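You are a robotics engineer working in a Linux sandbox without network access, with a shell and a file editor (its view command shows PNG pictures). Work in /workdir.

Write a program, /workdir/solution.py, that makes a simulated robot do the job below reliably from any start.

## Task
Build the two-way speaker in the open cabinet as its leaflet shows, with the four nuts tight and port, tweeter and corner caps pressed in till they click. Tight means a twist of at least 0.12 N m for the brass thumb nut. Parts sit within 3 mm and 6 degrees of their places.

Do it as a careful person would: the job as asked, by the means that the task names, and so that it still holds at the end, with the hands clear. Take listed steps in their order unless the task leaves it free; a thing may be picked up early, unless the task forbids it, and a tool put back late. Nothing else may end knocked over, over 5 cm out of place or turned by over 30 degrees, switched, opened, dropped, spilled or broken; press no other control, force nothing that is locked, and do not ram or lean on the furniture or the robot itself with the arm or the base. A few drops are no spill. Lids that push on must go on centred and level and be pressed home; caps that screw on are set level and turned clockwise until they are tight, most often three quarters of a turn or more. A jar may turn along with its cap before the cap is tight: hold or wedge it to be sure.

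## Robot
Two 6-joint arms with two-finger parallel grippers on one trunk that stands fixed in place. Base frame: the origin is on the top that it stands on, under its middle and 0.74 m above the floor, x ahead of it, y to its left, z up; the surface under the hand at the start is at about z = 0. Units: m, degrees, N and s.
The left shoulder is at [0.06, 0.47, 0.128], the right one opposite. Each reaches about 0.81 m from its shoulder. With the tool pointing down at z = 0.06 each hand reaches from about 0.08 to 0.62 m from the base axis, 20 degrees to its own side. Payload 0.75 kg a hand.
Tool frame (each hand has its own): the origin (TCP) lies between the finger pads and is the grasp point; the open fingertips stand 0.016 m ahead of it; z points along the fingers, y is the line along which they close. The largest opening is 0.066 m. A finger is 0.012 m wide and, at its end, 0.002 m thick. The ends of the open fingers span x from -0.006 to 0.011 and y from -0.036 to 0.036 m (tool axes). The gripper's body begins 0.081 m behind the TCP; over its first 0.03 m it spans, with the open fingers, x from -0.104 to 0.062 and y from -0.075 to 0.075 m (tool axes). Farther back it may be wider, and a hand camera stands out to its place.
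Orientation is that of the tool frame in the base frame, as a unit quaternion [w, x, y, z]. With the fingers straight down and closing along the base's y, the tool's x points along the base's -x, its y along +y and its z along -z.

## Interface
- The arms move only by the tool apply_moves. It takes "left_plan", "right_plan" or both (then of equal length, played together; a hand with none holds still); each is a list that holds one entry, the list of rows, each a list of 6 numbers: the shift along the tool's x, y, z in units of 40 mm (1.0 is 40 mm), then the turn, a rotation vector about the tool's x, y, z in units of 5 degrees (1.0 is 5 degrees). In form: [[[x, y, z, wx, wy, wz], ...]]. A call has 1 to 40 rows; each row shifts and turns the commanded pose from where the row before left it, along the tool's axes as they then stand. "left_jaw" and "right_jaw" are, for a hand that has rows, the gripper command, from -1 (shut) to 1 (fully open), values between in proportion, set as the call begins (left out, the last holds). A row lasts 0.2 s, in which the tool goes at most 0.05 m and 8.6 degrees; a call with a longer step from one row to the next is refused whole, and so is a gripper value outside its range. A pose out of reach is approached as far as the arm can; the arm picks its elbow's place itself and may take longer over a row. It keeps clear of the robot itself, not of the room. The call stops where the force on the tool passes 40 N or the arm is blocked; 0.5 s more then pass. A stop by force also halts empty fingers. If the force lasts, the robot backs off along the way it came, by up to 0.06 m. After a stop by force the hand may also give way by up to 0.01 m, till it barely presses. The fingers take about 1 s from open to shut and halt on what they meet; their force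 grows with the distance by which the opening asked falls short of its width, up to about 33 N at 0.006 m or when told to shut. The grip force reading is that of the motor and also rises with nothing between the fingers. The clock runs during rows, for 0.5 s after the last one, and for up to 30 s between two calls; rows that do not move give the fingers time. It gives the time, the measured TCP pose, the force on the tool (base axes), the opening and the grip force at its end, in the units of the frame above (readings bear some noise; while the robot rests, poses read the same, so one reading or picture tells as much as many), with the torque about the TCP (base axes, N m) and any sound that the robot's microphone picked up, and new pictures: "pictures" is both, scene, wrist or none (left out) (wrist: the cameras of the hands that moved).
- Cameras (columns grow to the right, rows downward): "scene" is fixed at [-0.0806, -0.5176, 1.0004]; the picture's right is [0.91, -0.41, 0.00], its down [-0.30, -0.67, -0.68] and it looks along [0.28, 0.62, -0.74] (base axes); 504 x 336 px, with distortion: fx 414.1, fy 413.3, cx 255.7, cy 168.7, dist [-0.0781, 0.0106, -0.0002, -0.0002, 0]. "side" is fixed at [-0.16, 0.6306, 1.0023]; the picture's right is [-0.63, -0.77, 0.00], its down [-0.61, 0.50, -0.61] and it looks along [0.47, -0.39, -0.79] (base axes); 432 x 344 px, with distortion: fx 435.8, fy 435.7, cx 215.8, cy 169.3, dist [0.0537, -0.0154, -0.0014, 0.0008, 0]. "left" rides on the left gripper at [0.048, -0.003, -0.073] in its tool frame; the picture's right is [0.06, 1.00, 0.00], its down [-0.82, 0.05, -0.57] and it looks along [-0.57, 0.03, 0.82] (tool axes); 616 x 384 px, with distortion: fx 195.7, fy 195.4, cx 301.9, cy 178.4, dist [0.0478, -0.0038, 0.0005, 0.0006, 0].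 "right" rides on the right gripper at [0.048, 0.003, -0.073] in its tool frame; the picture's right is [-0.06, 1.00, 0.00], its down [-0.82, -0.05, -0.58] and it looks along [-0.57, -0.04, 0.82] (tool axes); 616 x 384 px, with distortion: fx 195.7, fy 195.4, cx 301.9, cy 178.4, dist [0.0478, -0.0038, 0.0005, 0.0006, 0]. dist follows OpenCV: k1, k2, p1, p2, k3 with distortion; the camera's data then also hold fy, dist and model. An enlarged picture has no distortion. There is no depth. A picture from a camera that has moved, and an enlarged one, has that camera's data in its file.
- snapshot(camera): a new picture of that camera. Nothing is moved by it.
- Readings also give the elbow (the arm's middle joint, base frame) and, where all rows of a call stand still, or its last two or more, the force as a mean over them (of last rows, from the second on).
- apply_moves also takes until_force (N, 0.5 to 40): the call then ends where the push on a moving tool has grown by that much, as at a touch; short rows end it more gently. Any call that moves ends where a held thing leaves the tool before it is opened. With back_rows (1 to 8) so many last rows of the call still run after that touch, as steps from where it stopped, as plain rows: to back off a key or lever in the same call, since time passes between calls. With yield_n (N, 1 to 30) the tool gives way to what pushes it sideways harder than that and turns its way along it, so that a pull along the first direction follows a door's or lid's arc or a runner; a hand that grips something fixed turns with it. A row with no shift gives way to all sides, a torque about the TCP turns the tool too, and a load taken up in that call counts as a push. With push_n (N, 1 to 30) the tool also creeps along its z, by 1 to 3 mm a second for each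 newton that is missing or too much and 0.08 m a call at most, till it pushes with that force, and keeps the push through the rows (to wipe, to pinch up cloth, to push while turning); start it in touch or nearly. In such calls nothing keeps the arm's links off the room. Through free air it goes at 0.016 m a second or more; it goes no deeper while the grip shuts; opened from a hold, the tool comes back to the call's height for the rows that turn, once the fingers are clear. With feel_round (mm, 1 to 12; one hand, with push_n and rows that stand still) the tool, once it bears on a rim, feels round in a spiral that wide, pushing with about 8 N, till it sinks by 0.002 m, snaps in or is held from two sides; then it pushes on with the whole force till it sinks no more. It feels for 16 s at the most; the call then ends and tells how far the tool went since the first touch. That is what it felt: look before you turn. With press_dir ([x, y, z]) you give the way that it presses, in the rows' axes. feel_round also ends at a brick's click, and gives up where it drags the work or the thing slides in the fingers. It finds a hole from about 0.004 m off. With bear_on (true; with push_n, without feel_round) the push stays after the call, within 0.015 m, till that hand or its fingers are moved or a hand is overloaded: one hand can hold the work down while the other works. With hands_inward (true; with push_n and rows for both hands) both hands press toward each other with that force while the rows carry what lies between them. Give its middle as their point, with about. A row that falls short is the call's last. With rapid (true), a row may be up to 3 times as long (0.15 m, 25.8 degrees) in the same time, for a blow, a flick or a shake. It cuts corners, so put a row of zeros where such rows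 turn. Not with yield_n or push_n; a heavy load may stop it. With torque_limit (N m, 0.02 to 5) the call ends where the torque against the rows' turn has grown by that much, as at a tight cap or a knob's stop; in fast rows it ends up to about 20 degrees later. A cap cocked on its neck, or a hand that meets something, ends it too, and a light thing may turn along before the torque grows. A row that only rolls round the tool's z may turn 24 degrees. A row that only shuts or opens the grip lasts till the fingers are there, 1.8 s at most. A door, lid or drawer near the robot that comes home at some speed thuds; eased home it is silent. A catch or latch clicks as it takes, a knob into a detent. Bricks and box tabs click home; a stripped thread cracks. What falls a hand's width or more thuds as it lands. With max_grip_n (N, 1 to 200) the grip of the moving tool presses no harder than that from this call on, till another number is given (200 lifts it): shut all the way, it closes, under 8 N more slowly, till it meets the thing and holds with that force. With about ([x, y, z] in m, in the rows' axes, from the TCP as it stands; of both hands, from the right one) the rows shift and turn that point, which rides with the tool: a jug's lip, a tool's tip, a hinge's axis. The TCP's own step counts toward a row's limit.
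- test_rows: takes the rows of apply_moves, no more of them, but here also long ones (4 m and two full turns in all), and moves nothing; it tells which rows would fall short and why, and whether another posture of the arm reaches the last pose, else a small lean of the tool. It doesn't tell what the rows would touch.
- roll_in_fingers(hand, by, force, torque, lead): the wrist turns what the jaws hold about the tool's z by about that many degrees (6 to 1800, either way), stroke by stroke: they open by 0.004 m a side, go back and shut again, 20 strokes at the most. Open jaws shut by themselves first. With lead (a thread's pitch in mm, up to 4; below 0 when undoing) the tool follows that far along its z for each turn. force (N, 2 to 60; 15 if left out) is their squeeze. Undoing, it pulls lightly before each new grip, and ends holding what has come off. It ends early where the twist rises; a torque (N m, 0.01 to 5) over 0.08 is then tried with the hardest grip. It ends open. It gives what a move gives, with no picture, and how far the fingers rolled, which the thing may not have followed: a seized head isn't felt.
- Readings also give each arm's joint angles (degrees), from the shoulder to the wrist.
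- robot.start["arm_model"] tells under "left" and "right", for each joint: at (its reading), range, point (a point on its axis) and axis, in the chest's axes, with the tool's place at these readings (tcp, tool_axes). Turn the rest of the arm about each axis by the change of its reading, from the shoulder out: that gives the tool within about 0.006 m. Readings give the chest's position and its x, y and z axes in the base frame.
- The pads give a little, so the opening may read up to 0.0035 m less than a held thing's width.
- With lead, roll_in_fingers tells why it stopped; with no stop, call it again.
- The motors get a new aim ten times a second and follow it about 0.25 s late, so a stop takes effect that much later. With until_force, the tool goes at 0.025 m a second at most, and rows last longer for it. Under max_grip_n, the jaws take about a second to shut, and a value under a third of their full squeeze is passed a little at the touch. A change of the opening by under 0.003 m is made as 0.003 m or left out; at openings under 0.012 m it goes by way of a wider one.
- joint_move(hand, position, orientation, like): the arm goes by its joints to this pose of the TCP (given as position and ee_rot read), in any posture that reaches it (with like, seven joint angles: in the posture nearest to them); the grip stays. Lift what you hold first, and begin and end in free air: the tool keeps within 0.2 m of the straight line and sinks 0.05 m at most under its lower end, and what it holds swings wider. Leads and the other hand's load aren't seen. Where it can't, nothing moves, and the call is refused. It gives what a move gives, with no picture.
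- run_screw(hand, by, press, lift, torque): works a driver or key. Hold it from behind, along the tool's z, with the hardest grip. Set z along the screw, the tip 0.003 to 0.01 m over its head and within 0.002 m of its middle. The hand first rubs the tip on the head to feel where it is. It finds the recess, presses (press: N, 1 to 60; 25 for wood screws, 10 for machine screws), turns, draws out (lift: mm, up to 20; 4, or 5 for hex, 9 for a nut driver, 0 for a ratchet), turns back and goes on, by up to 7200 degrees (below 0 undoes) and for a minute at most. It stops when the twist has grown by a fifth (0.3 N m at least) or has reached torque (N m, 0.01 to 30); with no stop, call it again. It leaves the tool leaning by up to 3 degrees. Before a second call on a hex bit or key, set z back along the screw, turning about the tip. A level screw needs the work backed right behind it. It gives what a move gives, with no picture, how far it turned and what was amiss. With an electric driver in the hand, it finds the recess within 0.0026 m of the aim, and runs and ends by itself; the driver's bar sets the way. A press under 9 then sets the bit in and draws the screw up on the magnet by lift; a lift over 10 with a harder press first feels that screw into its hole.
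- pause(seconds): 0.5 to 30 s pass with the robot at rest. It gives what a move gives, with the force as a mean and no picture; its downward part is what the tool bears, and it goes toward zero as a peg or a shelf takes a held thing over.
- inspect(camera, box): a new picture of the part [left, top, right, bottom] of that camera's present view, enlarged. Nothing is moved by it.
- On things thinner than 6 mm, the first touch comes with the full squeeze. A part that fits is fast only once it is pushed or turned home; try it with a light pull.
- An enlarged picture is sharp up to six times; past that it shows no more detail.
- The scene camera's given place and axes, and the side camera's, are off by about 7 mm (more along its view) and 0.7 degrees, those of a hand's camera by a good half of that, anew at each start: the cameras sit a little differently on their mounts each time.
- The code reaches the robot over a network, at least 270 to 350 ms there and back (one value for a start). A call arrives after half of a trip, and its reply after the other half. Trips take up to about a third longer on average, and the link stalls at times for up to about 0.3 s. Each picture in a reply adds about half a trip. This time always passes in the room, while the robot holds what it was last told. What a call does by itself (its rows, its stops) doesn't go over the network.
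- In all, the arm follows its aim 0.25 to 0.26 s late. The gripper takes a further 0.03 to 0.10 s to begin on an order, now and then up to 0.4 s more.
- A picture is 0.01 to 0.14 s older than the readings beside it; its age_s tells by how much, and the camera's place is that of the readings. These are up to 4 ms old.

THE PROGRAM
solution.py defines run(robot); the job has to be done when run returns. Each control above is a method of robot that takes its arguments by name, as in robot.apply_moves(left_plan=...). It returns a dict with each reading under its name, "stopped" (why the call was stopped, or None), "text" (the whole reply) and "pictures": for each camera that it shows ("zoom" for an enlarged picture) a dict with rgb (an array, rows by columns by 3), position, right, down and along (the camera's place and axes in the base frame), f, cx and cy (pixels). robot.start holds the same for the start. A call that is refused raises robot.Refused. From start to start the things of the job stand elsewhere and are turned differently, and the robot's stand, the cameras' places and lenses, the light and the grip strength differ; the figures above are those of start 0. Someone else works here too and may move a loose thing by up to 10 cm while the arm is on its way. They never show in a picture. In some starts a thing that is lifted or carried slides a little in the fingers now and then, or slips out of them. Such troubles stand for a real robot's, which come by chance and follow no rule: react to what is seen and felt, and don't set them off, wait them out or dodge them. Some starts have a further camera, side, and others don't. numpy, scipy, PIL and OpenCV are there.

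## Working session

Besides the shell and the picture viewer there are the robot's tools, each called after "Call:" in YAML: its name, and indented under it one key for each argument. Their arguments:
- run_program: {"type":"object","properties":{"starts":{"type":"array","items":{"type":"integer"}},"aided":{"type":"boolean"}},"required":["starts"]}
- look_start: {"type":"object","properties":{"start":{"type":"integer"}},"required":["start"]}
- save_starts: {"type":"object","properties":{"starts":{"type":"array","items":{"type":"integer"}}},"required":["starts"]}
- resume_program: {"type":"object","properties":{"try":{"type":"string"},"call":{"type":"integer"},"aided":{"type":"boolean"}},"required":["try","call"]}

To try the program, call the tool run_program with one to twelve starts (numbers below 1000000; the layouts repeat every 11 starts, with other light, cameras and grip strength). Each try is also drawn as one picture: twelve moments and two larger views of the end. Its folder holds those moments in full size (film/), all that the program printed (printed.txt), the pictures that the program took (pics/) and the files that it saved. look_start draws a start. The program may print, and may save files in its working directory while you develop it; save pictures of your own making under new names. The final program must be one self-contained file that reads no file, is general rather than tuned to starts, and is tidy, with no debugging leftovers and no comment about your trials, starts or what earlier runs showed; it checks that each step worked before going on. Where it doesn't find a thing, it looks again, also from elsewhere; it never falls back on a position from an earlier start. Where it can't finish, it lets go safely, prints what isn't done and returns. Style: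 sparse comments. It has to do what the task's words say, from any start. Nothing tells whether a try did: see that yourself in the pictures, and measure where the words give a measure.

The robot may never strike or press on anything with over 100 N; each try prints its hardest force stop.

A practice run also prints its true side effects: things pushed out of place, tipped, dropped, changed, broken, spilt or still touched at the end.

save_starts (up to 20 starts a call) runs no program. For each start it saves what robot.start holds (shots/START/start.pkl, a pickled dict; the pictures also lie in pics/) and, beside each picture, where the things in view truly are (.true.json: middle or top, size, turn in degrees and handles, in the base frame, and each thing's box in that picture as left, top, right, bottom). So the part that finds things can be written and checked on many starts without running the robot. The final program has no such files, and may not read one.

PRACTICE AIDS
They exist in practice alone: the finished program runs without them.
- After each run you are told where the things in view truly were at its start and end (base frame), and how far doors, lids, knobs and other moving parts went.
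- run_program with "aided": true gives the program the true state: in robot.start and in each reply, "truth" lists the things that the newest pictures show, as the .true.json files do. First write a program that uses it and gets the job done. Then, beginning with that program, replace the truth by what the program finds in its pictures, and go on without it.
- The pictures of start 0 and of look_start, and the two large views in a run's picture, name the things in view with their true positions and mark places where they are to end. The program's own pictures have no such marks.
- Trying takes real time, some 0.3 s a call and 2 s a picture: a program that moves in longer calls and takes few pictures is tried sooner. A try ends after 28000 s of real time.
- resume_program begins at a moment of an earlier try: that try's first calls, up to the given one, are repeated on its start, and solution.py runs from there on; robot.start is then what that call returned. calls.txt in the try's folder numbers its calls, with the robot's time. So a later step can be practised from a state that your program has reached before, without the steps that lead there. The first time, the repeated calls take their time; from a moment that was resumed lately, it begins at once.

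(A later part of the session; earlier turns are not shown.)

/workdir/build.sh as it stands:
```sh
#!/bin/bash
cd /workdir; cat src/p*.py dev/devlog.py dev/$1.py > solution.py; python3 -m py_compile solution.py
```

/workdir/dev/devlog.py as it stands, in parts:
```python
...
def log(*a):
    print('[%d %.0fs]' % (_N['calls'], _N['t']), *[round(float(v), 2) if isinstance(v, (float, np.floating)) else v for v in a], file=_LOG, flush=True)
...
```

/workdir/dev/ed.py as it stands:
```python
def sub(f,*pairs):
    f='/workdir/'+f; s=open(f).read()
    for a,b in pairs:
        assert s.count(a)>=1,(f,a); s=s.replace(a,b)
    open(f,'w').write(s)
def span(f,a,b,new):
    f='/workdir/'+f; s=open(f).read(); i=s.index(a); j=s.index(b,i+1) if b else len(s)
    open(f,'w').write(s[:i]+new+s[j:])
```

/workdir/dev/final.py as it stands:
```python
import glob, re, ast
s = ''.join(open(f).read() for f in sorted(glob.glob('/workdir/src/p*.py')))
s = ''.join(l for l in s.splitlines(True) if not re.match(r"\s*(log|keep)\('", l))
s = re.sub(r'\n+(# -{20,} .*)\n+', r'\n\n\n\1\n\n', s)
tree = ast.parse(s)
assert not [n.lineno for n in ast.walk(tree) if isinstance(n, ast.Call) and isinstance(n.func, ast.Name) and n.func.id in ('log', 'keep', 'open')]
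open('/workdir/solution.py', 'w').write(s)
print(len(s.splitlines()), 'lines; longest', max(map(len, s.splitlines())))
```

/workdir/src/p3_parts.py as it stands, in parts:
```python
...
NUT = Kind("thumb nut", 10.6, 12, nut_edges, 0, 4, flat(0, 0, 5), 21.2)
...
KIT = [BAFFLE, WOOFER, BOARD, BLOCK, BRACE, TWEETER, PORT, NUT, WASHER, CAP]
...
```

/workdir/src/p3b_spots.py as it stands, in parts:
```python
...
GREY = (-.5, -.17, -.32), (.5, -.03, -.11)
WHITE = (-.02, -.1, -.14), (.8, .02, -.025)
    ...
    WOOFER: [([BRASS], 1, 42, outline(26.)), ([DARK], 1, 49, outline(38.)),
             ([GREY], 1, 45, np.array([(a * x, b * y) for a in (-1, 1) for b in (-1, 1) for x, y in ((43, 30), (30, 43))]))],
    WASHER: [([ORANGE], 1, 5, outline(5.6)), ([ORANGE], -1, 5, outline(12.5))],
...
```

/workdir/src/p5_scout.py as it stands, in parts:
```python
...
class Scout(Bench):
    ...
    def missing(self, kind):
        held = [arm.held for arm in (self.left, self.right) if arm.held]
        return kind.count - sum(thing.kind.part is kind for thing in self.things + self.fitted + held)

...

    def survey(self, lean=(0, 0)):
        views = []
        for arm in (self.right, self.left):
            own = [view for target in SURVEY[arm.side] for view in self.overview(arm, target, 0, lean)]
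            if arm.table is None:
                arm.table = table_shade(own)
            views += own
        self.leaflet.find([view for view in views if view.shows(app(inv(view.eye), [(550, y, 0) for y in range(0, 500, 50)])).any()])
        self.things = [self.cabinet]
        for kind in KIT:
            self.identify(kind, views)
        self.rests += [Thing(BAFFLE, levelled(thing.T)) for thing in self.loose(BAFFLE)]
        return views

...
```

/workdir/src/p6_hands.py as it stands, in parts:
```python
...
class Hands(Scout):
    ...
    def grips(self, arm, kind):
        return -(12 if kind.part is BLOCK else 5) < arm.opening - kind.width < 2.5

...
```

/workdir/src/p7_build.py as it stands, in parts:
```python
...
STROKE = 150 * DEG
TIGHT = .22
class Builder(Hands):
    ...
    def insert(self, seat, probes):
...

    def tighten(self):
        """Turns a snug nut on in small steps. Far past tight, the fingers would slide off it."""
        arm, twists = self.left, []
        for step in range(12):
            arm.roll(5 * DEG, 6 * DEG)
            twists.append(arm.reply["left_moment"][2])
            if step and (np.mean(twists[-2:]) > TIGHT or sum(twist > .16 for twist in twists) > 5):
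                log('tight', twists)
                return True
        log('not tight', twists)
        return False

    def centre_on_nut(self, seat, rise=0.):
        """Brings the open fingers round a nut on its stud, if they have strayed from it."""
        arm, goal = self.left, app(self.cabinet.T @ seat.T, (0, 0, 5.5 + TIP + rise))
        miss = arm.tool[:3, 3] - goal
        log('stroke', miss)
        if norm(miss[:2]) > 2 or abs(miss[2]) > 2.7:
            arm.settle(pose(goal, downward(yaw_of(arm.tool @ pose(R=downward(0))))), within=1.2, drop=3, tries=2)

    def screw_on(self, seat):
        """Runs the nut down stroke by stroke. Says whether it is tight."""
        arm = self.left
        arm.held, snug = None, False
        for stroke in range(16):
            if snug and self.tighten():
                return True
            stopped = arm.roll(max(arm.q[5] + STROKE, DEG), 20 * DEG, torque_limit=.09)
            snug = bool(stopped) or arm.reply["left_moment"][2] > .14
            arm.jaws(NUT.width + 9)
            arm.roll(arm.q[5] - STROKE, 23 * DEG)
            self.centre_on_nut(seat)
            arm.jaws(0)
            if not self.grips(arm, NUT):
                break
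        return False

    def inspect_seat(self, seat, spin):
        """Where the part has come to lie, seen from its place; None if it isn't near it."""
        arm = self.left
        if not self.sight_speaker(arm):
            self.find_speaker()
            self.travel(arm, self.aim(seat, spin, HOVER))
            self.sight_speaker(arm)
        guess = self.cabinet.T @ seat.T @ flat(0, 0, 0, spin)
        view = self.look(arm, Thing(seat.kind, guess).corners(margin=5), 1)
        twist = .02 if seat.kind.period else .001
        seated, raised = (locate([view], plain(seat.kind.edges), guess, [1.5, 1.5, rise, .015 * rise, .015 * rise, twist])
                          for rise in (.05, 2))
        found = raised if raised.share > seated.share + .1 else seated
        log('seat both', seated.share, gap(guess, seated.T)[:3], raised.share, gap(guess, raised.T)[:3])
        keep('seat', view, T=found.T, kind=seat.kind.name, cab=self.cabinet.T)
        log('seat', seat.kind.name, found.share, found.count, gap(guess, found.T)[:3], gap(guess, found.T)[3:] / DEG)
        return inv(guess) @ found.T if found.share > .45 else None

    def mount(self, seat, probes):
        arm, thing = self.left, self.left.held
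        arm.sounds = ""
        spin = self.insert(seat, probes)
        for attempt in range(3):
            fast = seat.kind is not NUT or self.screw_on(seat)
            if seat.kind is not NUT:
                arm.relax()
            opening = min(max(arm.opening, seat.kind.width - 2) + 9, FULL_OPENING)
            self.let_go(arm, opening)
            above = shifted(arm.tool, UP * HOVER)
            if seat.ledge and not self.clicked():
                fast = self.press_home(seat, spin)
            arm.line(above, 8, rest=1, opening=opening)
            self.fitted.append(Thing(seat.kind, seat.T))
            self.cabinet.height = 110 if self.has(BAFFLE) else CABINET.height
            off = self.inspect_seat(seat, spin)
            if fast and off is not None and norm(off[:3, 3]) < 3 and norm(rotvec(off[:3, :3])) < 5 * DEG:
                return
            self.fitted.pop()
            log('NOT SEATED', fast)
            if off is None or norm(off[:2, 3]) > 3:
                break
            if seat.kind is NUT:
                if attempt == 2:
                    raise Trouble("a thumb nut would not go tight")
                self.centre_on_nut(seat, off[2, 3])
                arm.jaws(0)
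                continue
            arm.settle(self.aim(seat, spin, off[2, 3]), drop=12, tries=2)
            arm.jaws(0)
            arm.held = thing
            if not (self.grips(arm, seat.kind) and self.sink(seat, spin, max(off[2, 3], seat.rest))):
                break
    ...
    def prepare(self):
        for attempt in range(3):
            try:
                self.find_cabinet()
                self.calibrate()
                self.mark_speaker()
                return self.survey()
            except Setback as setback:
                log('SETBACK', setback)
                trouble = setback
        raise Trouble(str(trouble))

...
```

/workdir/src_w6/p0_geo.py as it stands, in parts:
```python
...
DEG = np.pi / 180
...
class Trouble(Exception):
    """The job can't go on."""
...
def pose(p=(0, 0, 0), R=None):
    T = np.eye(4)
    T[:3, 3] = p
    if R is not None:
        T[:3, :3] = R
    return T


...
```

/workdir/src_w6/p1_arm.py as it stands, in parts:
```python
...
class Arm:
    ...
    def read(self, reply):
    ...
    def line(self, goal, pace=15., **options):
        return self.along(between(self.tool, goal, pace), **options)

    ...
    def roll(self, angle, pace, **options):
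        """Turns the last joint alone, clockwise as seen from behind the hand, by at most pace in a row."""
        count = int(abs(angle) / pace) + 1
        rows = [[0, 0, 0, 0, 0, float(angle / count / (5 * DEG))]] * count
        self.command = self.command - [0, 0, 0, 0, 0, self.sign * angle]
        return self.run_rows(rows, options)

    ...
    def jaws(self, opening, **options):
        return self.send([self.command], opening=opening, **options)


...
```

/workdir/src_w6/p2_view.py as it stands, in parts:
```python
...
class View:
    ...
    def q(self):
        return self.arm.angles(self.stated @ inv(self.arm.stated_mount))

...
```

```bash
cd /workdir && cat > /tmp/e.py <<'E'
exec(open('/workdir/dev/ed.py').read())
span('src/p7_build.py','    def tighten(self):','    def centre_on_nut','''    def tighten(self, twists):
        """Turns a snug nut on in small steps. Says whether it is tight; None if it turns out to run freely.

        Past tight the fingers slide on it, and turning on then would wring them off it."""
        arm = self.left
        for step in range(12):
            arm.roll(5 * DEG, 6 * DEG)
            twists.append(arm.reply["left_moment"][2])
            if step and (np.mean(twists[-2:]) > TIGHT or twists[-1] > TIGHT + .035 or np.sum(np.array(twists) > .16) > 5):
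                log('tight', twists)
                return True
            if step and twists[-1] < .04 and max(twists[-min(step + 1, 3):]) > .15:
                log('slid', twists)
                return False
        log('not tight', twists)
        return None

''')
span('src/p7_build.py','    def screw_on(self, seat):','    def inspect_seat','''    def screw_on(self, seat, twists):
        """Runs the nut down stroke by stroke. Says whether it is tight. twists holds what it has borne so far."""
        arm = self.left
        arm.held, snug = None, bool(twists)
        for stroke in range(16):
            if snug:
                tight, snug = self.tighten(twists), False
                if tight is not None:
                    return tight
            else:
                stopped = arm.roll(max(arm.q[5] + STROKE, DEG), 20 * DEG, torque_limit=.09)
                snug = bool(stopped) or arm.reply["left_moment"][2] > .14
            arm.jaws(NUT.width + 16)
            arm.roll(arm.q[5] - STROKE, 23 * DEG)
            self.centre_on_nut(seat)
            arm.jaws(0)
            if not self.grips(arm, NUT):
                break
        return False

''')
sub('src/p7_build.py',
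 ("""        spin = self.insert(seat, probes)
        for attempt in range(3):
            fast = seat.kind is not NUT or self.screw_on(seat)""","""        spin, twists = self.insert(seat, probes), []
        for attempt in range(5):
            fast = seat.kind is not NUT or self.screw_on(seat, twists)"""),
 ("if attempt == 2:\n                    raise Trouble(\"a thumb","if attempt == 4:\n                    raise Trouble(\"a thumb"),
 ("""            arm.line(above, 8, rest=1, opening=opening)
""","""            arm.line(above, 8, rest=1, opening=opening)
            if seat.peek > 0:
                arm.line(above @ pose((seat.peek, 0, -10)), 8, rest=1)
"""))
E
python3 /tmp/e.py; ./build.sh full; OMP_NUM_THREADS=1 timeout 550 python3 dev/lights.py '026_*' '[(4.75,(0,.05)),(5.42,(0.0,.06)),(4.9,(.12,.21))]'
```

```text
/026_start41 4.75 (0, 0.05) leaf [551. 218.] 211.0 missed [(' block', 481, 72), (' block', 494, -7)] extra []
/026_start41 5.42 (0.0, 0.06) leaf [551. 221.] 211.0 missed [('woofer', 358, 26)] extra []
/026_start42 5.42 (0.0, 0.06) leaf [551. 220.] 211.0 missed [('woofer', 329, 31), ('mb nut', 110, -99)] extra []
/026_start43 5.42 (0.0, 0.06) leaf [540. 259.] 211.0 missed [('woofer', 373, 98)] extra []
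/026_start44 5.42 (0.0, 0.06) leaf [538. 293.] 211.0 missed [('woofer', 368, 149)] extra []
/026_start46 5.42 (0.0, 0.06) leaf [546. 185.] 211.0 missed [('woofer', 337, 49)] extra []
/026_start47 5.42 (0.0, 0.06) leaf [534. 211.] 211.0 missed [('woofer', 342, 9)] extra []
/026_start48 5.42 (0.0, 0.06) leaf [542. 200.] 211.0 missed [('woofer', 343, 38)] extra []
/026_start49 5.42 (0.0, 0.06) leaf [555. 175.] 211.0 missed [('woofer', 309, 42), ('washer', 325, -127)] extra []
/026_start50 5.42 (0.0, 0.06) leaf [555. 187.] 211.0 missed [('woofer', 382, 11)] extra []
/026_start41 4.9 (0.12, 0.21) leaf [549. 218.] 211.0 missed [(' block', 481, 72), (' block', 494, -7)] extra []
```

```bash
cd /workdir && cat > /tmp/e.py <<'E'
exec(open('/workdir/dev/ed.py').read())
sub('src/p3b_spots.py',("             ([GREY], 1, 45, np.array(","             ([GREY, WHITE], 1, 45, np.array("))
sub('src/p5_scout.py',("    def survey(self, lean=(0, 0)):\n        views = []\n","    def survey(self, lean=(0, 0), earlier=()):\n        views = list(earlier)\n"))
sub('src/p7_build.py',("                return self.survey()\n","""                views = self.survey()
                if any(self.missing(kind) for kind in KIT if kind.height > 20):
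                    self.survey((.3, .25), views)
                return
"""))
E
python3 /tmp/e.py; ./build.sh full; OMP_NUM_THREADS=1 timeout 550 python3 dev/lights.py '026_*,023_*' '[(5.42,(0.0,.06))]'
```

```text
/023_start28 5.42 (0.0, 0.06) leaf [555. 186.] 211.0 missed [('mb nut', 307, -105)] extra []
multiprocessing.pool.RemoteTraceback: 
"""
Traceback (most recent call last):
  File "/workdir/dev/lights.py", line 6, in job
    sf=glob.glob(run+'/st/*survey*')[0]; st=pickle.load(open(sf,'rb')); n=int(os.path.basename(sf)[:4])
       ~~~~~~~~~~~~~~~~~~~~~~~~~~~~~^^^
IndexError: list index out of range
"""

The above exception was the direct cause of the following exception:

Traceback (most recent call last):
  File "/workdir/dev/lights.py", line 27, in <module>
    for r in p.imap(job,[(r,g,c) for g,c in lights for r in runs]):
             ~~~~~~^^^^^^^^^^^^^^^^^^^^^^^^^^^^^^^^^^^^^^^^^^^^^^^
IndexError: list index out of range
```

```bash
cd /workdir && OMP_NUM_THREADS=1 timeout 550 python3 dev/lights.py '026_*' '[(5.42,(0.0,.06)),(5.42,(.05,.13))]'; ./build.sh full
```

```text
/026_start42 5.42 (0.0, 0.06) leaf [551. 220.] 211.0 missed [('mb nut', 110, -99)] extra []
/026_start49 5.42 (0.0, 0.06) leaf [555. 175.] 211.0 missed [('washer', 325, -127)] extra []
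/026_start40 5.42 (0.05, 0.13) leaf [540. 200.] 211.0 missed [('washer', 148, 118)] extra []
/026_start41 5.42 (0.05, 0.13) leaf [550. 218.] 211.0 missed [('washer', 136, 67)] extra []
/026_start42 5.42 (0.05, 0.13) leaf [550. 213.] 211.0 missed [('mb nut', 110, -99)] extra []
/026_start47 5.42 (0.05, 0.13) leaf [533. 204.] 211.0 missed [('washer', 95, -145)] extra []
/026_start49 5.42 (0.05, 0.13) leaf [554. 184.] 211.0 missed [('washer', 325, -127)] extra []
```

Call:
run_program:
  starts: [40,41,44,45,48,49,909,902,917,919,51,52]

```text
start 40: the program ran to its end; ended at 2153 s after 1168 calls; force stops 0; side effects: none; picture: runs/028_start40/film.png
truly, at the start (base frame, m): open speaker cabinet middle [0.335, 0.198, 0.049], turned -89.0 degrees; crossover board middle [0.108, 0.225, 0.013], turned -178.0 degrees; wooden brace middle [0.448, 0.514, 0.015], turned -135.0 degrees; damping block middle [0.65, -0.076, 0.015], turned 93.0 degrees; damping block middle [0.441, -0.107, 0.015], turned -90.0 degrees; speaker baffle middle [0.335, 0.366, 0.026], turned -94.0 degrees; square woofer middle [0.248, 0.034, 0.028], turned 82.0 degrees; orange washer middle [0.093, 0.004, 0.003], turned -88.0 degrees; orange washer middle [0.423, -0.053, 0.003], turned -139.0 degrees; orange washer middle [0.486, 0.099, 0.003], turned 165.0 degrees; orange washer middle [0.151, 0.115, 0.003], turned 144.0 degrees; port tube middle [0.357, -0.113, 0.024], turned -92.0 degrees; dome tweeter middle [0.439, 0.018, 0.014], turned -104.0 degrees; brass thumb nut middle [0.559, -0.125, 0.006], turned 18.0 degrees; grey corner cap middle [0.119, 0.305, 0.007], turned -10.0 degrees; brass thumb nut middle [0.5, -0.023, 0.006], turned 180.0 degrees
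truly, at the end (base frame, m): open speaker cabinet middle [0.334, 0.198, 0.049], turned -89.0 degrees; crossover board middle [0.286, 0.198, 0.026], turned 91.0 degrees; wooden brace middle [0.345, 0.199, 0.063], turned 91.0 degrees; damping block middle [0.394, 0.174, 0.024], turned -89.0 degrees; damping block middle [0.393, 0.226, 0.024], turned -89.0 degrees; speaker baffle middle [0.334, 0.199, 0.094], turned -89.0 degrees; square woofer middle [0.294, 0.198, 0.075], turned 91.0 degrees; orange washer middle [0.333, 0.16, 0.094], turned -68.0 degrees; orange washer middle [0.331, 0.237, 0.094], turned -73.0 degrees; orange washer middle [0.256, 0.235, 0.094], turned -152.0 degrees; port tube middle [0.397, 0.168, 0.073], turned -59.0 degrees; dome tweeter middle [0.396, 0.228, 0.089], turned 122.0 degrees; brass thumb nut middle [0.333, 0.161, 0.103], turned 76.0 degrees; grey corner cap middle [0.233, 0.257, 0.096], turned 23.0 degrees; brass thumb nut middle [0.331, 0.237, 0.103], turned -30.0 degrees; grey corner cap middle [0.235, 0.137, 0.096], turned 1.0 degrees
The speaker is built.

start 41: the program ran to its end; ended at 1456 s after 584 calls; force stops 0; side effects: none; picture: runs/028_start41/film.png
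truly, at the start (base frame, m): open speaker cabinet middle [0.318, 0.188, 0.049], turned 92.0 degrees; crossover board middle [0.357, -0.172, 0.013], turned 3.0 degrees; wooden brace middle [0.089, 0.258, 0.015], turned 80.0 degrees; damping block middle [0.481, 0.072, 0.015], turned -87.0 degrees; damping block middle [0.494, -0.007, 0.015], turned -108.0 degrees; speaker baffle middle [0.361, 0.401, 0.025], turned -6.0 degrees; square woofer middle [0.357, 0.022, 0.028], turned -91.0 degrees; orange washer middle [0.122, -0.031, 0.003], turned -177.0 degrees; orange washer middle [0.201, 0.017, 0.003], turned -56.0 degrees; orange washer middle [0.135, 0.065, 0.003], turned -159.0 degrees; orange washer middle [0.206, -0.054, 0.003], turned -157.0 degrees; port tube middle [0.336, -0.085, 0.024], turned -63.0 degrees; dome tweeter middle [0.523, -0.119, 0.014], turned -79.0 degrees; brass thumb nut middle [0.087, 0.026, 0.006], turned 155.0 degrees; grey corner cap middle [0.244, 0.472, 0.007], turned -110.0 degrees; brass thumb nut middle [0.506, 0.127, 0.006], turned -142.0 degrees
truly, at the end (base frame, m): open speaker cabinet middle [0.318, 0.188, 0.049], turned 92.0 degrees; crossover board middle [0.366, 0.19, 0.026], turned -88.0 degrees; wooden brace middle [0.307, 0.188, 0.063], turned 92.0 degrees; damping block middle [0.259, 0.158, 0.024], turned -88.0 degrees; damping block middle [0.256, 0.21, 0.024], turned -88.0 degrees; speaker baffle middle [0.319, 0.187, 0.094], turned 92.0 degrees; square woofer middle [0.357, 0.022, 0.028], turned -91.0 degrees; orange washer middle [0.122, -0.031, 0.003], turned -177.0 degrees; orange washer middle [0.201, 0.017, 0.003], turned -56.0 degrees; orange washer middle [0.135, 0.065, 0.003], turned -159.0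 degrees; orange washer middle [0.206, -0.054, 0.003], turned -157.0 degrees; port tube middle [0.336, -0.085, 0.024], turned -63.0 degrees; dome tweeter middle [0.219, 0.144, 0.103], turned -63.0 degrees; brass thumb nut middle [0.087, 0.026, 0.006], turned 155.0 degrees; grey corner cap middle [0.244, 0.472, 0.007], turned -110.0 degrees; brass thumb nut middle [0.506, 0.127, 0.006], turned -142.0 degrees
Stopped: no tweeter was found. Not fitted: tweeter, port, woofer, washer, washer, washer, washer, thumb nut, thumb nut, thumb nut, thumb nut, corner cap, corner cap, corner cap, corner cap.

start 44: the program ran to its end; ended at 1903 s after 1072 calls; force stops 0; side effects: none; picture: runs/028_start44/film.png
truly, at the start (base frame, m): open speaker cabinet middle [0.378, 0.306, 0.049], turned -92.0 degrees; crossover board middle [0.084, 0.141, 0.013], turned 17.0 degrees; wooden brace middle [0.478, 0.625, 0.015], turned -180.0 degrees; damping block middle [0.257, 0.179, 0.015], turned 60.0 degrees; damping block middle [0.483, 0.115, 0.015], turned -120.0 degrees; speaker baffle middle [0.395, 0.513, 0.022], turned -92.0 degrees; square woofer middle [0.373, 0.147, 0.028], turned -95.0 degrees; orange washer middle [0.178, 0.181, 0.003], turned -175.0 degrees; orange washer middle [0.283, -0.08, 0.003], turned -157.0 degrees; orange washer middle [0.177, 0.016, 0.003], turned -62.0 degrees; orange washer middle [0.168, 0.132, 0.003], turned 95.0 degrees; port tube middle [0.363, 0.009, 0.024], turned 180.0 degrees; dome tweeter middle [0.344, -0.078, 0.014], turned 179.0 degrees; brass thumb nut middle [0.312, -0.002, 0.006], turned 174.0 degrees; grey corner cap middle [0.203, 0.334, 0.007], turned -37.0 degrees; brass thumb nut middle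 [0.226, 0.079, 0.006], turned -62.0 degrees
truly, at the end (base frame, m): open speaker cabinet middle [0.377, 0.306, 0.049], turned -92.0 degrees; crossover board middle [0.329, 0.307, 0.026], turned 88.0 degrees; wooden brace middle [0.388, 0.307, 0.063], turned 88.0 degrees; damping block middle [0.438, 0.331, 0.024], turned -92.0 degrees; damping block middle [0.435, 0.279, 0.024], turned -92.0 degrees; speaker baffle middle [0.376, 0.306, 0.094], turned -92.0 degrees; square woofer middle [0.336, 0.308, 0.075], turned -91.0 degrees; orange washer middle [0.301, 0.347, 0.094], turned -160.0 degrees; orange washer middle [0.373, 0.269, 0.094], turned 113.0 degrees; orange washer middle [0.376, 0.344, 0.094], turned 57.0 degrees; orange washer middle [0.297, 0.272, 0.094], turned 26.0 degrees; port tube middle [0.437, 0.272, 0.073], turned 147.0 degrees; dome tweeter middle [0.439, 0.332, 0.089], turned -139.0 degrees; brass thumb nut middle [0.376, 0.344, 0.103], turned -101.0 degrees; grey corner cap middle [0.479, 0.363, 0.096], turned 156.0 degrees; brass thumb nut middle [0.297, 0.271, 0.103], turned -149.0 degrees
The speaker is built.

start 45: the program ran to its end; ended at 2155 s after 1156 calls; force stops 0; side effects: none; picture: runs/028_start45/film.png
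truly, at the start (base frame, m): open speaker cabinet middle [0.24, 0.206, 0.049], turned 93.0 degrees; crossover board middle [0.255, 0.019, 0.013], turned -94.0 degrees; wooden brace middle [0.488, 0.292, 0.015], turned 71.0 degrees; damping block middle [0.491, 0.172, 0.015], turned -7.0 degrees; damping block middle [0.274, -0.098, 0.015], turned -74.0 degrees; speaker baffle middle [0.245, 0.438, 0.026], turned 176.0 degrees; square woofer middle [0.357, 0.036, 0.028], turned -90.0 degrees; orange washer middle [0.523, -0.165, 0.003], turned 76.0 degrees; orange washer middle [0.192, 0.029, 0.003], turned -102.0 degrees; orange washer middle [0.461, -0.099, 0.003], turned -127.0 degrees; orange washer middle [0.195, -0.09, 0.003], turned 52.0 degrees; port tube middle [0.617, -0.078, 0.024], turned 8.0 degrees; dome tweeter middle [0.38, -0.129, 0.014], turned -141.0 degrees; brass thumb nut middle [0.518, -0.117, 0.006], turned 24.0 degrees; grey corner cap middle [0.384, 0.249, 0.007], turned -146.0 degrees; brass thumb nut middle [0.406, 0.12, 0.006], turned 42.0 degrees
truly, at the end (base frame, m): open speaker cabinet middle [0.241, 0.207, 0.049], turned 93.0 degrees; crossover board middle [0.289, 0.21, 0.026], turned -87.0 degrees; wooden brace middle [0.23, 0.207, 0.063], turned 93.0 degrees; damping block middle [0.184, 0.177, 0.024], turned 93.0 degrees; damping block middle [0.181, 0.229, 0.024], turned 93.0 degrees; speaker baffle middle [0.242, 0.206, 0.094], turned 93.0 degrees; square woofer middle [0.281, 0.208, 0.075], turned -87.0 degrees; orange washer middle [0.242, 0.244, 0.094], turned 170.0 degrees; orange washer middle [0.322, 0.173, 0.094], turned -69.0 degrees; orange washer middle [0.245, 0.169, 0.094], turned -147.0 degrees; orange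 washer middle [0.317, 0.249, 0.094], turned 175.0 degrees; port tube middle [0.178, 0.235, 0.073], turned 12.0 degrees; dome tweeter middle [0.182, 0.175, 0.089], turned -138.0 degrees; brass thumb nut middle [0.242, 0.245, 0.103], turned 85.0 degrees; grey corner cap middle [0.338, 0.273, 0.096], turned -83.0 degrees; brass thumb nut middle [0.318, 0.249, 0.103], turned 137.0 degrees
The speaker is built.

start 48: the program ran to its end; ended at 2247 s after 1195 calls; force stops 0; side effects: none; picture: runs/028_start48/film.png
truly, at the start (base frame, m): open speaker cabinet middle [0.36, 0.19, 0.049], turned -90.0 degrees; crossover board middle [0.161, 0.248, 0.013], turned -158.0 degrees; wooden brace middle [0.455, 0.469, 0.015], turned -8.0 degrees; damping block middle [0.181, 0.151, 0.015], turned 109.0 degrees; damping block middle [0.617, -0.112, 0.015], turned 161.0 degrees; speaker baffle middle [0.358, 0.349, 0.026], turned -89.0 degrees; square woofer middle [0.341, 0.039, 0.028], turned 177.0 degrees; orange washer middle [0.266, -0.169, 0.003], turned 6.0 degrees; orange washer middle [0.257, -0.104, 0.003], turned 25.0 degrees; orange washer middle [0.263, 0.054, 0.003], turned 153.0 degrees; orange washer middle [0.491, -0.075, 0.003], turned 130.0 degrees; port tube middle [0.435, -0.127, 0.024], turned 30.0 degrees; dome tweeter middle [0.186, 0.061, 0.014], turned 168.0 degrees; brass thumb nut middle [0.43, 0.054, 0.006], turned -122.0 degrees; grey corner cap middle [0.274, 0.515, 0.007], turned -4.0 degrees; brass thumb nut middle [0.149, -0.15, 0.006], turned 70.0 degrees
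truly, at the end (base frame, m): open speaker cabinet middle [0.362, 0.188, 0.049], turned -90.0 degrees; crossover board middle [0.315, 0.188, 0.026], turned 89.0 degrees; wooden brace middle [0.374, 0.189, 0.063], turned -90.0 degrees; damping block middle [0.422, 0.215, 0.024], turned -90.0 degrees; damping block middle [0.422, 0.163, 0.024], turned -90.0 degrees; speaker baffle middle [0.363, 0.189, 0.094], turned -91.0 degrees; square woofer middle [0.322, 0.188, 0.075], turned 179.0 degrees; orange washer middle [0.284, 0.151, 0.094], turned -36.0 degrees; orange washer middle [0.285, 0.227, 0.094], turned 168.0 degrees; port tube middle [0.425, 0.156, 0.073], turned 30.0 degrees; dome tweeter middle [0.425, 0.216, 0.089], turned 152.0 degrees; brass thumb nut middle [0.285, 0.227, 0.103], turned -117.0 degrees; grey corner cap middle [0.262, 0.129, 0.096], turned -155.0 degrees; brass thumb nut middle [0.285, 0.151, 0.103], turned -6.0 degrees; grey corner cap middle [0.463, 0.247, 0.096], turned -111.0 degrees; brass thumb nut middle [0.361, 0.227, 0.103], turned 21.0 degrees
The speaker is built.

start 49: the program ran to its end; ended at 990 s after 476 calls; force stops 0; side effects: none; picture: runs/028_start49/film.png
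truly, at the start (base frame, m): open speaker cabinet middle [0.367, 0.201, 0.049], turned -95.0 degrees; crossover board middle [0.183, 0.079, 0.013], turned -109.0 degrees; wooden brace middle [0.506, 0.476, 0.015], turned 79.0 degrees; damping block middle [0.451, 0.011, 0.015], turned -91.0 degrees; damping block middle [0.483, -0.071, 0.015], turned 180.0 degrees; speaker baffle middle [0.264, 0.445, 0.026], turned -168.0 degrees; square woofer middle [0.306, 0.042, 0.028], turned 90.0 degrees; orange washer middle [0.155, 0.225, 0.003], turned -145.0 degrees; orange washer middle [0.392, 0.053, 0.003], turned -114.0 degrees; orange washer middle [0.321, -0.126, 0.003], turned 48.0 degrees; orange washer middle [0.505, -0.159, 0.003], turned 16.0 degrees; port tube middle [0.56, -0.064, 0.024], turned 93.0 degrees; dome tweeter middle [0.259, -0.137, 0.014], turned -92.0 degrees; brass thumb nut middle [0.389, 0.005, 0.006], turned 81.0 degrees; grey corner cap middle [0.143, 0.328, 0.007], turned -120.0 degrees; brass thumb nut middle [0.414, -0.08, 0.006], turned 85.0 degrees
truly, at the end (base frame, m): open speaker cabinet middle [0.366, 0.202, 0.049], turned -95.0 degrees; crossover board middle [0.318, 0.208, 0.026], turned -95.0 degrees; wooden brace middle [0.378, 0.202, 0.063], turned -95.0 degrees; damping block middle [0.429, 0.224, 0.024], turned -95.0 degrees; damping block middle [0.423, 0.172, 0.024], turned -95.0 degrees; speaker baffle middle [0.264, 0.445, 0.026], turned -168.0 degrees; square woofer middle [0.306, 0.042, 0.028], turned 90.0 degrees; orange washer middle [0.155, 0.225, 0.003], turned -145.0 degrees; orange washer middle [0.392, 0.053, 0.003], turned -114.0 degrees; orange washer middle [0.321, -0.126, 0.003], turned 48.0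 degrees; orange washer middle [0.505, -0.159, 0.003], turned 16.0 degrees; port tube middle [0.56, -0.064, 0.024], turned 93.0 degrees; dome tweeter middle [0.259, -0.137, 0.014], turned -92.0 degrees; brass thumb nut middle [0.389, 0.005, 0.006], turned 81.0 degrees; grey corner cap middle [0.143, 0.328, 0.007], turned -120.0 degrees; brass thumb nut middle [0.414, -0.08, 0.006], turned 85.0 degrees
Stopped: the brace is out of reach. Not fitted: brace, baffle, tweeter, port, woofer, washer, washer, washer, washer, thumb nut, thumb nut, thumb nut, thumb nut, corner cap, corner cap, corner cap, corner cap.

start 909: the program ran to its end; ended at 2154 s after 1121 calls; force stops 0; side effects: none; picture: runs/028_start909/film.png
truly, at the start (base frame, m): open speaker cabinet middle [0.335, 0.198, 0.049], turned -89.0 degrees; crossover board middle [0.108, 0.225, 0.013], turned -178.0 degrees; wooden brace middle [0.448, 0.514, 0.015], turned -135.0 degrees; damping block middle [0.65, -0.077, 0.015], turned 93.0 degrees; damping block middle [0.441, -0.107, 0.015], turned -91.0 degrees; speaker baffle middle [0.336, 0.366, 0.026], turned -94.0 degrees; square woofer middle [0.248, 0.034, 0.028], turned 82.0 degrees; orange washer middle [0.093, 0.004, 0.003], turned -88.0 degrees; orange washer middle [0.423, -0.053, 0.003], turned -139.0 degrees; orange washer middle [0.486, 0.099, 0.003], turned 165.0 degrees; orange washer middle [0.151, 0.115, 0.003], turned 144.0 degrees; port tube middle [0.357, -0.113, 0.024], turned -92.0 degrees; dome tweeter middle [0.439, 0.018, 0.014], turned -104.0 degrees; brass thumb nut middle [0.559, -0.126, 0.006], turned 18.0 degrees; grey corner cap middle [0.119, 0.305, 0.007], turned -10.0 degrees; brass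 thumb nut middle [0.5, -0.023, 0.006], turned 180.0 degrees
truly, at the end (base frame, m): open speaker cabinet middle [0.335, 0.201, 0.049], turned -89.0 degrees; crossover board middle [0.286, 0.201, 0.026], turned 91.0 degrees; wooden brace middle [0.347, 0.202, 0.063], turned 91.0 degrees; damping block middle [0.395, 0.177, 0.024], turned -89.0 degrees; damping block middle [0.395, 0.228, 0.024], turned -89.0 degrees; speaker baffle middle [0.335, 0.202, 0.094], turned -89.0 degrees; square woofer middle [0.296, 0.202, 0.075], turned 91.0 degrees; orange washer middle [0.259, 0.163, 0.094], turned -120.0 degrees; orange washer middle [0.334, 0.163, 0.094], turned -60.0 degrees; orange washer middle [0.333, 0.24, 0.094], turned -75.0 degrees; port tube middle [0.398, 0.171, 0.073], turned -46.0 degrees; dome tweeter middle [0.397, 0.231, 0.089], turned 126.0 degrees; brass thumb nut middle [0.334, 0.164, 0.103], turned 74.0 degrees; grey corner cap middle [0.234, 0.259, 0.096], turned 39.0 degrees; brass thumb nut middle [0.333, 0.24, 0.103], turned -32.0 degrees; grey corner cap middle [0.236, 0.139, 0.096], turned 0.0 degrees
The speaker is built.

start 902: the program ran to its end; ended at 1825 s after 999 calls; force stops 0; side effects: none; picture: runs/028_start902/film.png
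truly, at the start (base frame, m): open speaker cabinet middle [0.378, 0.306, 0.049], turned -92.0 degrees; crossover board middle [0.084, 0.141, 0.013], turned 17.0 degrees; wooden brace middle [0.478, 0.625, 0.015], turned -180.0 degrees; damping block middle [0.257, 0.179, 0.015], turned 60.0 degrees; damping block middle [0.483, 0.115, 0.015], turned -120.0 degrees; speaker baffle middle [0.395, 0.513, 0.022], turned -92.0 degrees; square woofer middle [0.373, 0.147, 0.028], turned -95.0 degrees; orange washer middle [0.178, 0.181, 0.003], turned -175.0 degrees; orange washer middle [0.283, -0.08, 0.003], turned -157.0 degrees; orange washer middle [0.177, 0.016, 0.003], turned -62.0 degrees; orange washer middle [0.168, 0.132, 0.003], turned 95.0 degrees; port tube middle [0.363, 0.009, 0.024], turned 180.0 degrees; dome tweeter middle [0.344, -0.078, 0.014], turned 179.0 degrees; brass thumb nut middle [0.312, -0.002, 0.006], turned 174.0 degrees; grey corner cap middle [0.203, 0.334, 0.007], turned -37.0 degrees; brass thumb nut middle [0.226, 0.079, 0.006], turned -62.0 degrees
truly, at the end (base frame, m): open speaker cabinet middle [0.378, 0.305, 0.049], turned -91.0 degrees; crossover board middle [0.329, 0.306, 0.026], turned 89.0 degrees; wooden brace middle [0.391, 0.306, 0.063], turned 89.0 degrees; damping block middle [0.438, 0.331, 0.024], turned -91.0 degrees; damping block middle [0.437, 0.279, 0.024], turned -91.0 degrees; speaker baffle middle [0.378, 0.306, 0.094], turned -92.0 degrees; square woofer middle [0.337, 0.307, 0.075], turned -91.0 degrees; orange washer middle [0.301, 0.346, 0.094], turned -161.0 degrees; orange washer middle [0.375, 0.268, 0.094], turned 96.0 degrees; orange washer middle [0.377, 0.343, 0.094], turned 64.0 degrees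; orange washer middle [0.299, 0.269, 0.094], turned 36.0 degrees; port tube middle [0.439, 0.272, 0.073], turned 148.0 degrees; dome tweeter middle [0.44, 0.332, 0.089], turned -154.0 degrees; brass thumb nut middle [0.377, 0.344, 0.103], turned -96.0 degrees; grey corner cap middle [0.479, 0.363, 0.096], turned 157.0 degrees; brass thumb nut middle [0.299, 0.27, 0.103], turned -155.0 degrees
The speaker is built.

start 917: the program ran to its end; ended at 1747 s after 1054 calls; force stops 0; side effects: none; picture: runs/028_start917/film.png
truly, at the start (base frame, m): open speaker cabinet middle [0.36, 0.19, 0.049], turned -90.0 degrees; crossover board middle [0.161, 0.248, 0.013], turned -158.0 degrees; wooden brace middle [0.455, 0.469, 0.015], turned -8.0 degrees; damping block middle [0.181, 0.151, 0.015], turned 109.0 degrees; damping block middle [0.617, -0.112, 0.015], turned 161.0 degrees; speaker baffle middle [0.358, 0.349, 0.026], turned -89.0 degrees; square woofer middle [0.341, 0.039, 0.028], turned 177.0 degrees; orange washer middle [0.266, -0.169, 0.003], turned 6.0 degrees; orange washer middle [0.257, -0.104, 0.003], turned 25.0 degrees; orange washer middle [0.263, 0.054, 0.003], turned 153.0 degrees; orange washer middle [0.491, -0.075, 0.003], turned 130.0 degrees; port tube middle [0.435, -0.127, 0.024], turned 30.0 degrees; dome tweeter middle [0.186, 0.061, 0.014], turned 168.0 degrees; brass thumb nut middle [0.43, 0.054, 0.006], turned -122.0 degrees; grey corner cap middle [0.274, 0.515, 0.007], turned -4.0 degrees; brass thumb nut middle [0.149, -0.15, 0.006], turned 70.0 degrees
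truly, at the end (base frame, m): open speaker cabinet middle [0.36, 0.19, 0.049], turned -90.0 degrees; crossover board middle [0.312, 0.191, 0.026], turned 90.0 degrees; wooden brace middle [0.372, 0.19, 0.063], turned -90.0 degrees; damping block middle [0.42, 0.217, 0.024], turned 90.0 degrees; damping block middle [0.42, 0.165, 0.024], turned -90.0 degrees; speaker baffle middle [0.36, 0.191, 0.094], turned -90.0 degrees; square woofer middle [0.321, 0.192, 0.075], turned 180.0 degrees; orange washer middle [0.358, 0.229, 0.095], turned 140.0 degrees; orange washer middle [0.282, 0.154, 0.095], turned -34.0 degrees; orange washer middle [0.283, 0.23, 0.095], turned 168.0 degrees; orange washer middle [0.127, 0.05, 0.003], turned 165.0 degrees; port tube middle [0.422, 0.159, 0.073], turned 30.0 degrees; dome tweeter middle [0.422, 0.219, 0.089], turned 153.0 degrees; brass thumb nut middle [0.43, 0.054, 0.006], turned -122.0 degrees; grey corner cap middle [0.274, 0.515, 0.007], turned -4.0 degrees; brass thumb nut middle [0.149, -0.15, 0.006], turned 70.0 degrees
Stopped: the washer could not be lined up with its place. Not fitted: washer, thumb nut, thumb nut, thumb nut, thumb nut, corner cap, corner cap, corner cap, corner cap.

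start 919: the program ran to its end; ended at 640 s after 319 calls; force stops 0; side effects: none; picture: runs/028_start919/film.png
truly, at the start (base frame, m): open speaker cabinet middle [0.36, 0.19, 0.049], turned -90.0 degrees; crossover board middle [0.056, 0.12, 0.013], turned -69.0 degrees; wooden brace middle [0.474, 0.506, 0.015], turned 21.0 degrees; damping block middle [0.485, 0.044, 0.015], turned -108.0 degrees; damping block middle [0.387, -0.143, 0.015], turned -149.0 degrees; speaker baffle middle [0.268, 0.355, 0.026], turned -89.0 degrees; square woofer middle [0.381, 0.012, 0.028], turned -93.0 degrees; orange washer middle [0.18, -0.072, 0.003], turned -63.0 degrees; orange washer middle [0.16, 0.025, 0.003], turned -75.0 degrees; orange washer middle [0.212, -0.033, 0.003], turned 27.0 degrees; orange washer middle [0.498, -0.161, 0.003], turned 108.0 degrees; port tube middle [0.542, -0.078, 0.024], turned 75.0 degrees; dome tweeter middle [0.634, -0.11, 0.014], turned -90.0 degrees; brass thumb nut middle [0.165, 0.095, 0.006], turned -171.0 degrees; grey corner cap middle [0.459, 0.308, 0.007], turned 150.0 degrees; brass thumb nut middle [0.306, -0.103, 0.006], turned 69.0 degrees
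truly, at the end (base frame, m): open speaker cabinet middle [0.36, 0.19, 0.049], turned -90.0 degrees; crossover board middle [0.311, 0.19, 0.026], turned -90.0 degrees; wooden brace middle [0.373, 0.191, 0.063], turned -90.0 degrees; damping block middle [0.42, 0.217, 0.024], turned -90.0 degrees; damping block middle [0.42, 0.165, 0.024], turned -90.0 degrees; speaker baffle middle [0.268, 0.355, 0.026], turned -89.0 degrees; square woofer middle [0.381, 0.012, 0.028], turned -93.0 degrees; orange washer middle [0.18, -0.072, 0.003], turned -63.0 degrees; orange washer middle [0.16, 0.025, 0.003], turned -75.0 degrees; orange washer middle [0.212, -0.033, 0.003], turned 27.0 degrees; orange washer middle [0.498, -0.161, 0.003], turned 108.0 degrees; port tube middle [0.542, -0.078, 0.024], turned 75.0 degrees; dome tweeter middle [0.634, -0.11, 0.014], turned -90.0 degrees; brass thumb nut middle [0.165, 0.095, 0.006], turned -171.0 degrees; grey corner cap middle [0.459, 0.308, 0.007], turned 150.0 degrees; brass thumb nut middle [0.306, -0.103, 0.006], turned 69.0 degrees
Stopped: the brace is out of reach. Not fitted: brace, baffle, tweeter, port, woofer, washer, washer, washer, washer, thumb nut, thumb nut, thumb nut, thumb nut, corner cap, corner cap, corner cap, corner cap.

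start 51: the program ran to its end; ended at 2075 s after 1106 calls; force stops 0; side effects: none; picture: runs/028_start51/film.png
truly, at the start (base frame, m): open speaker cabinet middle [0.335, 0.198, 0.049], turned -89.0 degrees; crossover board middle [0.108, 0.225, 0.013], turned -178.0 degrees; wooden brace middle [0.448, 0.514, 0.015], turned -135.0 degrees; damping block middle [0.65, -0.077, 0.015], turned 93.0 degrees; damping block middle [0.441, -0.107, 0.015], turned -91.0 degrees; speaker baffle middle [0.336, 0.366, 0.026], turned -94.0 degrees; square woofer middle [0.248, 0.034, 0.028], turned 82.0 degrees; orange washer middle [0.093, 0.004, 0.003], turned -88.0 degrees; orange washer middle [0.423, -0.053, 0.003], turned -139.0 degrees; orange washer middle [0.486, 0.099, 0.003], turned 165.0 degrees; orange washer middle [0.151, 0.115, 0.003], turned 144.0 degrees; port tube middle [0.357, -0.113, 0.024], turned -92.0 degrees; dome tweeter middle [0.439, 0.018, 0.014], turned -104.0 degrees; brass thumb nut middle [0.559, -0.126, 0.006], turned 18.0 degrees; grey corner cap middle [0.119, 0.305, 0.007], turned -10.0 degrees; brass thumb nut middle [0.5, -0.023, 0.006], turned 180.0 degrees
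truly, at the end (base frame, m): open speaker cabinet middle [0.334, 0.202, 0.049], turned -89.0 degrees; crossover board middle [0.286, 0.201, 0.026], turned 91.0 degrees; wooden brace middle [0.346, 0.203, 0.063], turned 91.0 degrees; damping block middle [0.394, 0.178, 0.024], turned -89.0 degrees; damping block middle [0.394, 0.23, 0.024], turned 91.0 degrees; speaker baffle middle [0.334, 0.202, 0.094], turned -89.0 degrees; square woofer middle [0.295, 0.201, 0.075], turned 91.0 degrees; orange washer middle [0.257, 0.163, 0.094], turned -83.0 degrees; orange washer middle [0.333, 0.164, 0.094], turned -62.0 degrees; orange washer middle [0.332, 0.24, 0.094], turned -75.0 degrees; orange washer middle [0.256, 0.238, 0.094], turned -154.0 degrees; port tube middle [0.397, 0.172, 0.073], turned -46.0 degrees; dome tweeter middle [0.395, 0.232, 0.089], turned 122.0 degrees; brass thumb nut middle [0.333, 0.164, 0.103], turned 75.0 degrees; grey corner cap middle [0.233, 0.259, 0.096], turned 22.0 degrees; brass thumb nut middle [0.331, 0.24, 0.103], turned -26.0 degrees
The speaker is built.

start 52: the program ran to its end; ended at 2203 s after 1207 calls; force stops 0; side effects: none; picture: runs/028_start52/film.png
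truly, at the start (base frame, m): open speaker cabinet middle [0.318, 0.188, 0.049], turned 92.0 degrees; crossover board middle [0.357, -0.172, 0.013], turned 3.0 degrees; wooden brace middle [0.089, 0.258, 0.015], turned 80.0 degrees; damping block middle [0.481, 0.072, 0.015], turned -87.0 degrees; damping block middle [0.494, -0.007, 0.015], turned -108.0 degrees; speaker baffle middle [0.361, 0.401, 0.025], turned -6.0 degrees; square woofer middle [0.357, 0.022, 0.028], turned -91.0 degrees; orange washer middle [0.122, -0.031, 0.003], turned -177.0 degrees; orange washer middle [0.201, 0.017, 0.003], turned -56.0 degrees; orange washer middle [0.135, 0.065, 0.003], turned -159.0 degrees; orange washer middle [0.206, -0.054, 0.003], turned -157.0 degrees; port tube middle [0.336, -0.085, 0.024], turned -63.0 degrees; dome tweeter middle [0.523, -0.119, 0.014], turned -79.0 degrees; brass thumb nut middle [0.087, 0.026, 0.006], turned 155.0 degrees; grey corner cap middle [0.244, 0.472, 0.007], turned -110.0 degrees; brass thumb nut middle [0.506, 0.127, 0.006], turned -142.0 degrees
truly, at the end (base frame, m): open speaker cabinet middle [0.318, 0.186, 0.049], turned 92.0 degrees; crossover board middle [0.366, 0.188, 0.026], turned -89.0 degrees; wooden brace middle [0.306, 0.185, 0.063], turned 91.0 degrees; damping block middle [0.257, 0.211, 0.024], turned -88.0 degrees; speaker baffle middle [0.318, 0.186, 0.094], turned 91.0 degrees; square woofer middle [0.357, 0.188, 0.075], turned 2.0 degrees; orange washer middle [0.321, 0.148, 0.094], turned 122.0 degrees; orange washer middle [0.395, 0.225, 0.094], turned 65.0 degrees; orange washer middle [0.397, 0.15, 0.094], turned -126.0 degrees; orange washer middle [0.319, 0.223, 0.094], turned -124.0 degrees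; port tube middle [0.255, 0.216, 0.073], turned -166.0 degrees; dome tweeter middle [0.257, 0.156, 0.089], turned -32.0 degrees; brass thumb nut middle [0.397, 0.15, 0.103], turned 35.0 degrees; grey corner cap middle [0.42, 0.129, 0.096], turned -154.0 degrees; grey corner cap middle [0.217, 0.243, 0.096], turned 144.0 degrees; brass thumb nut middle [0.321, 0.148, 0.103], turned -11.0 degrees
The speaker is built.
```

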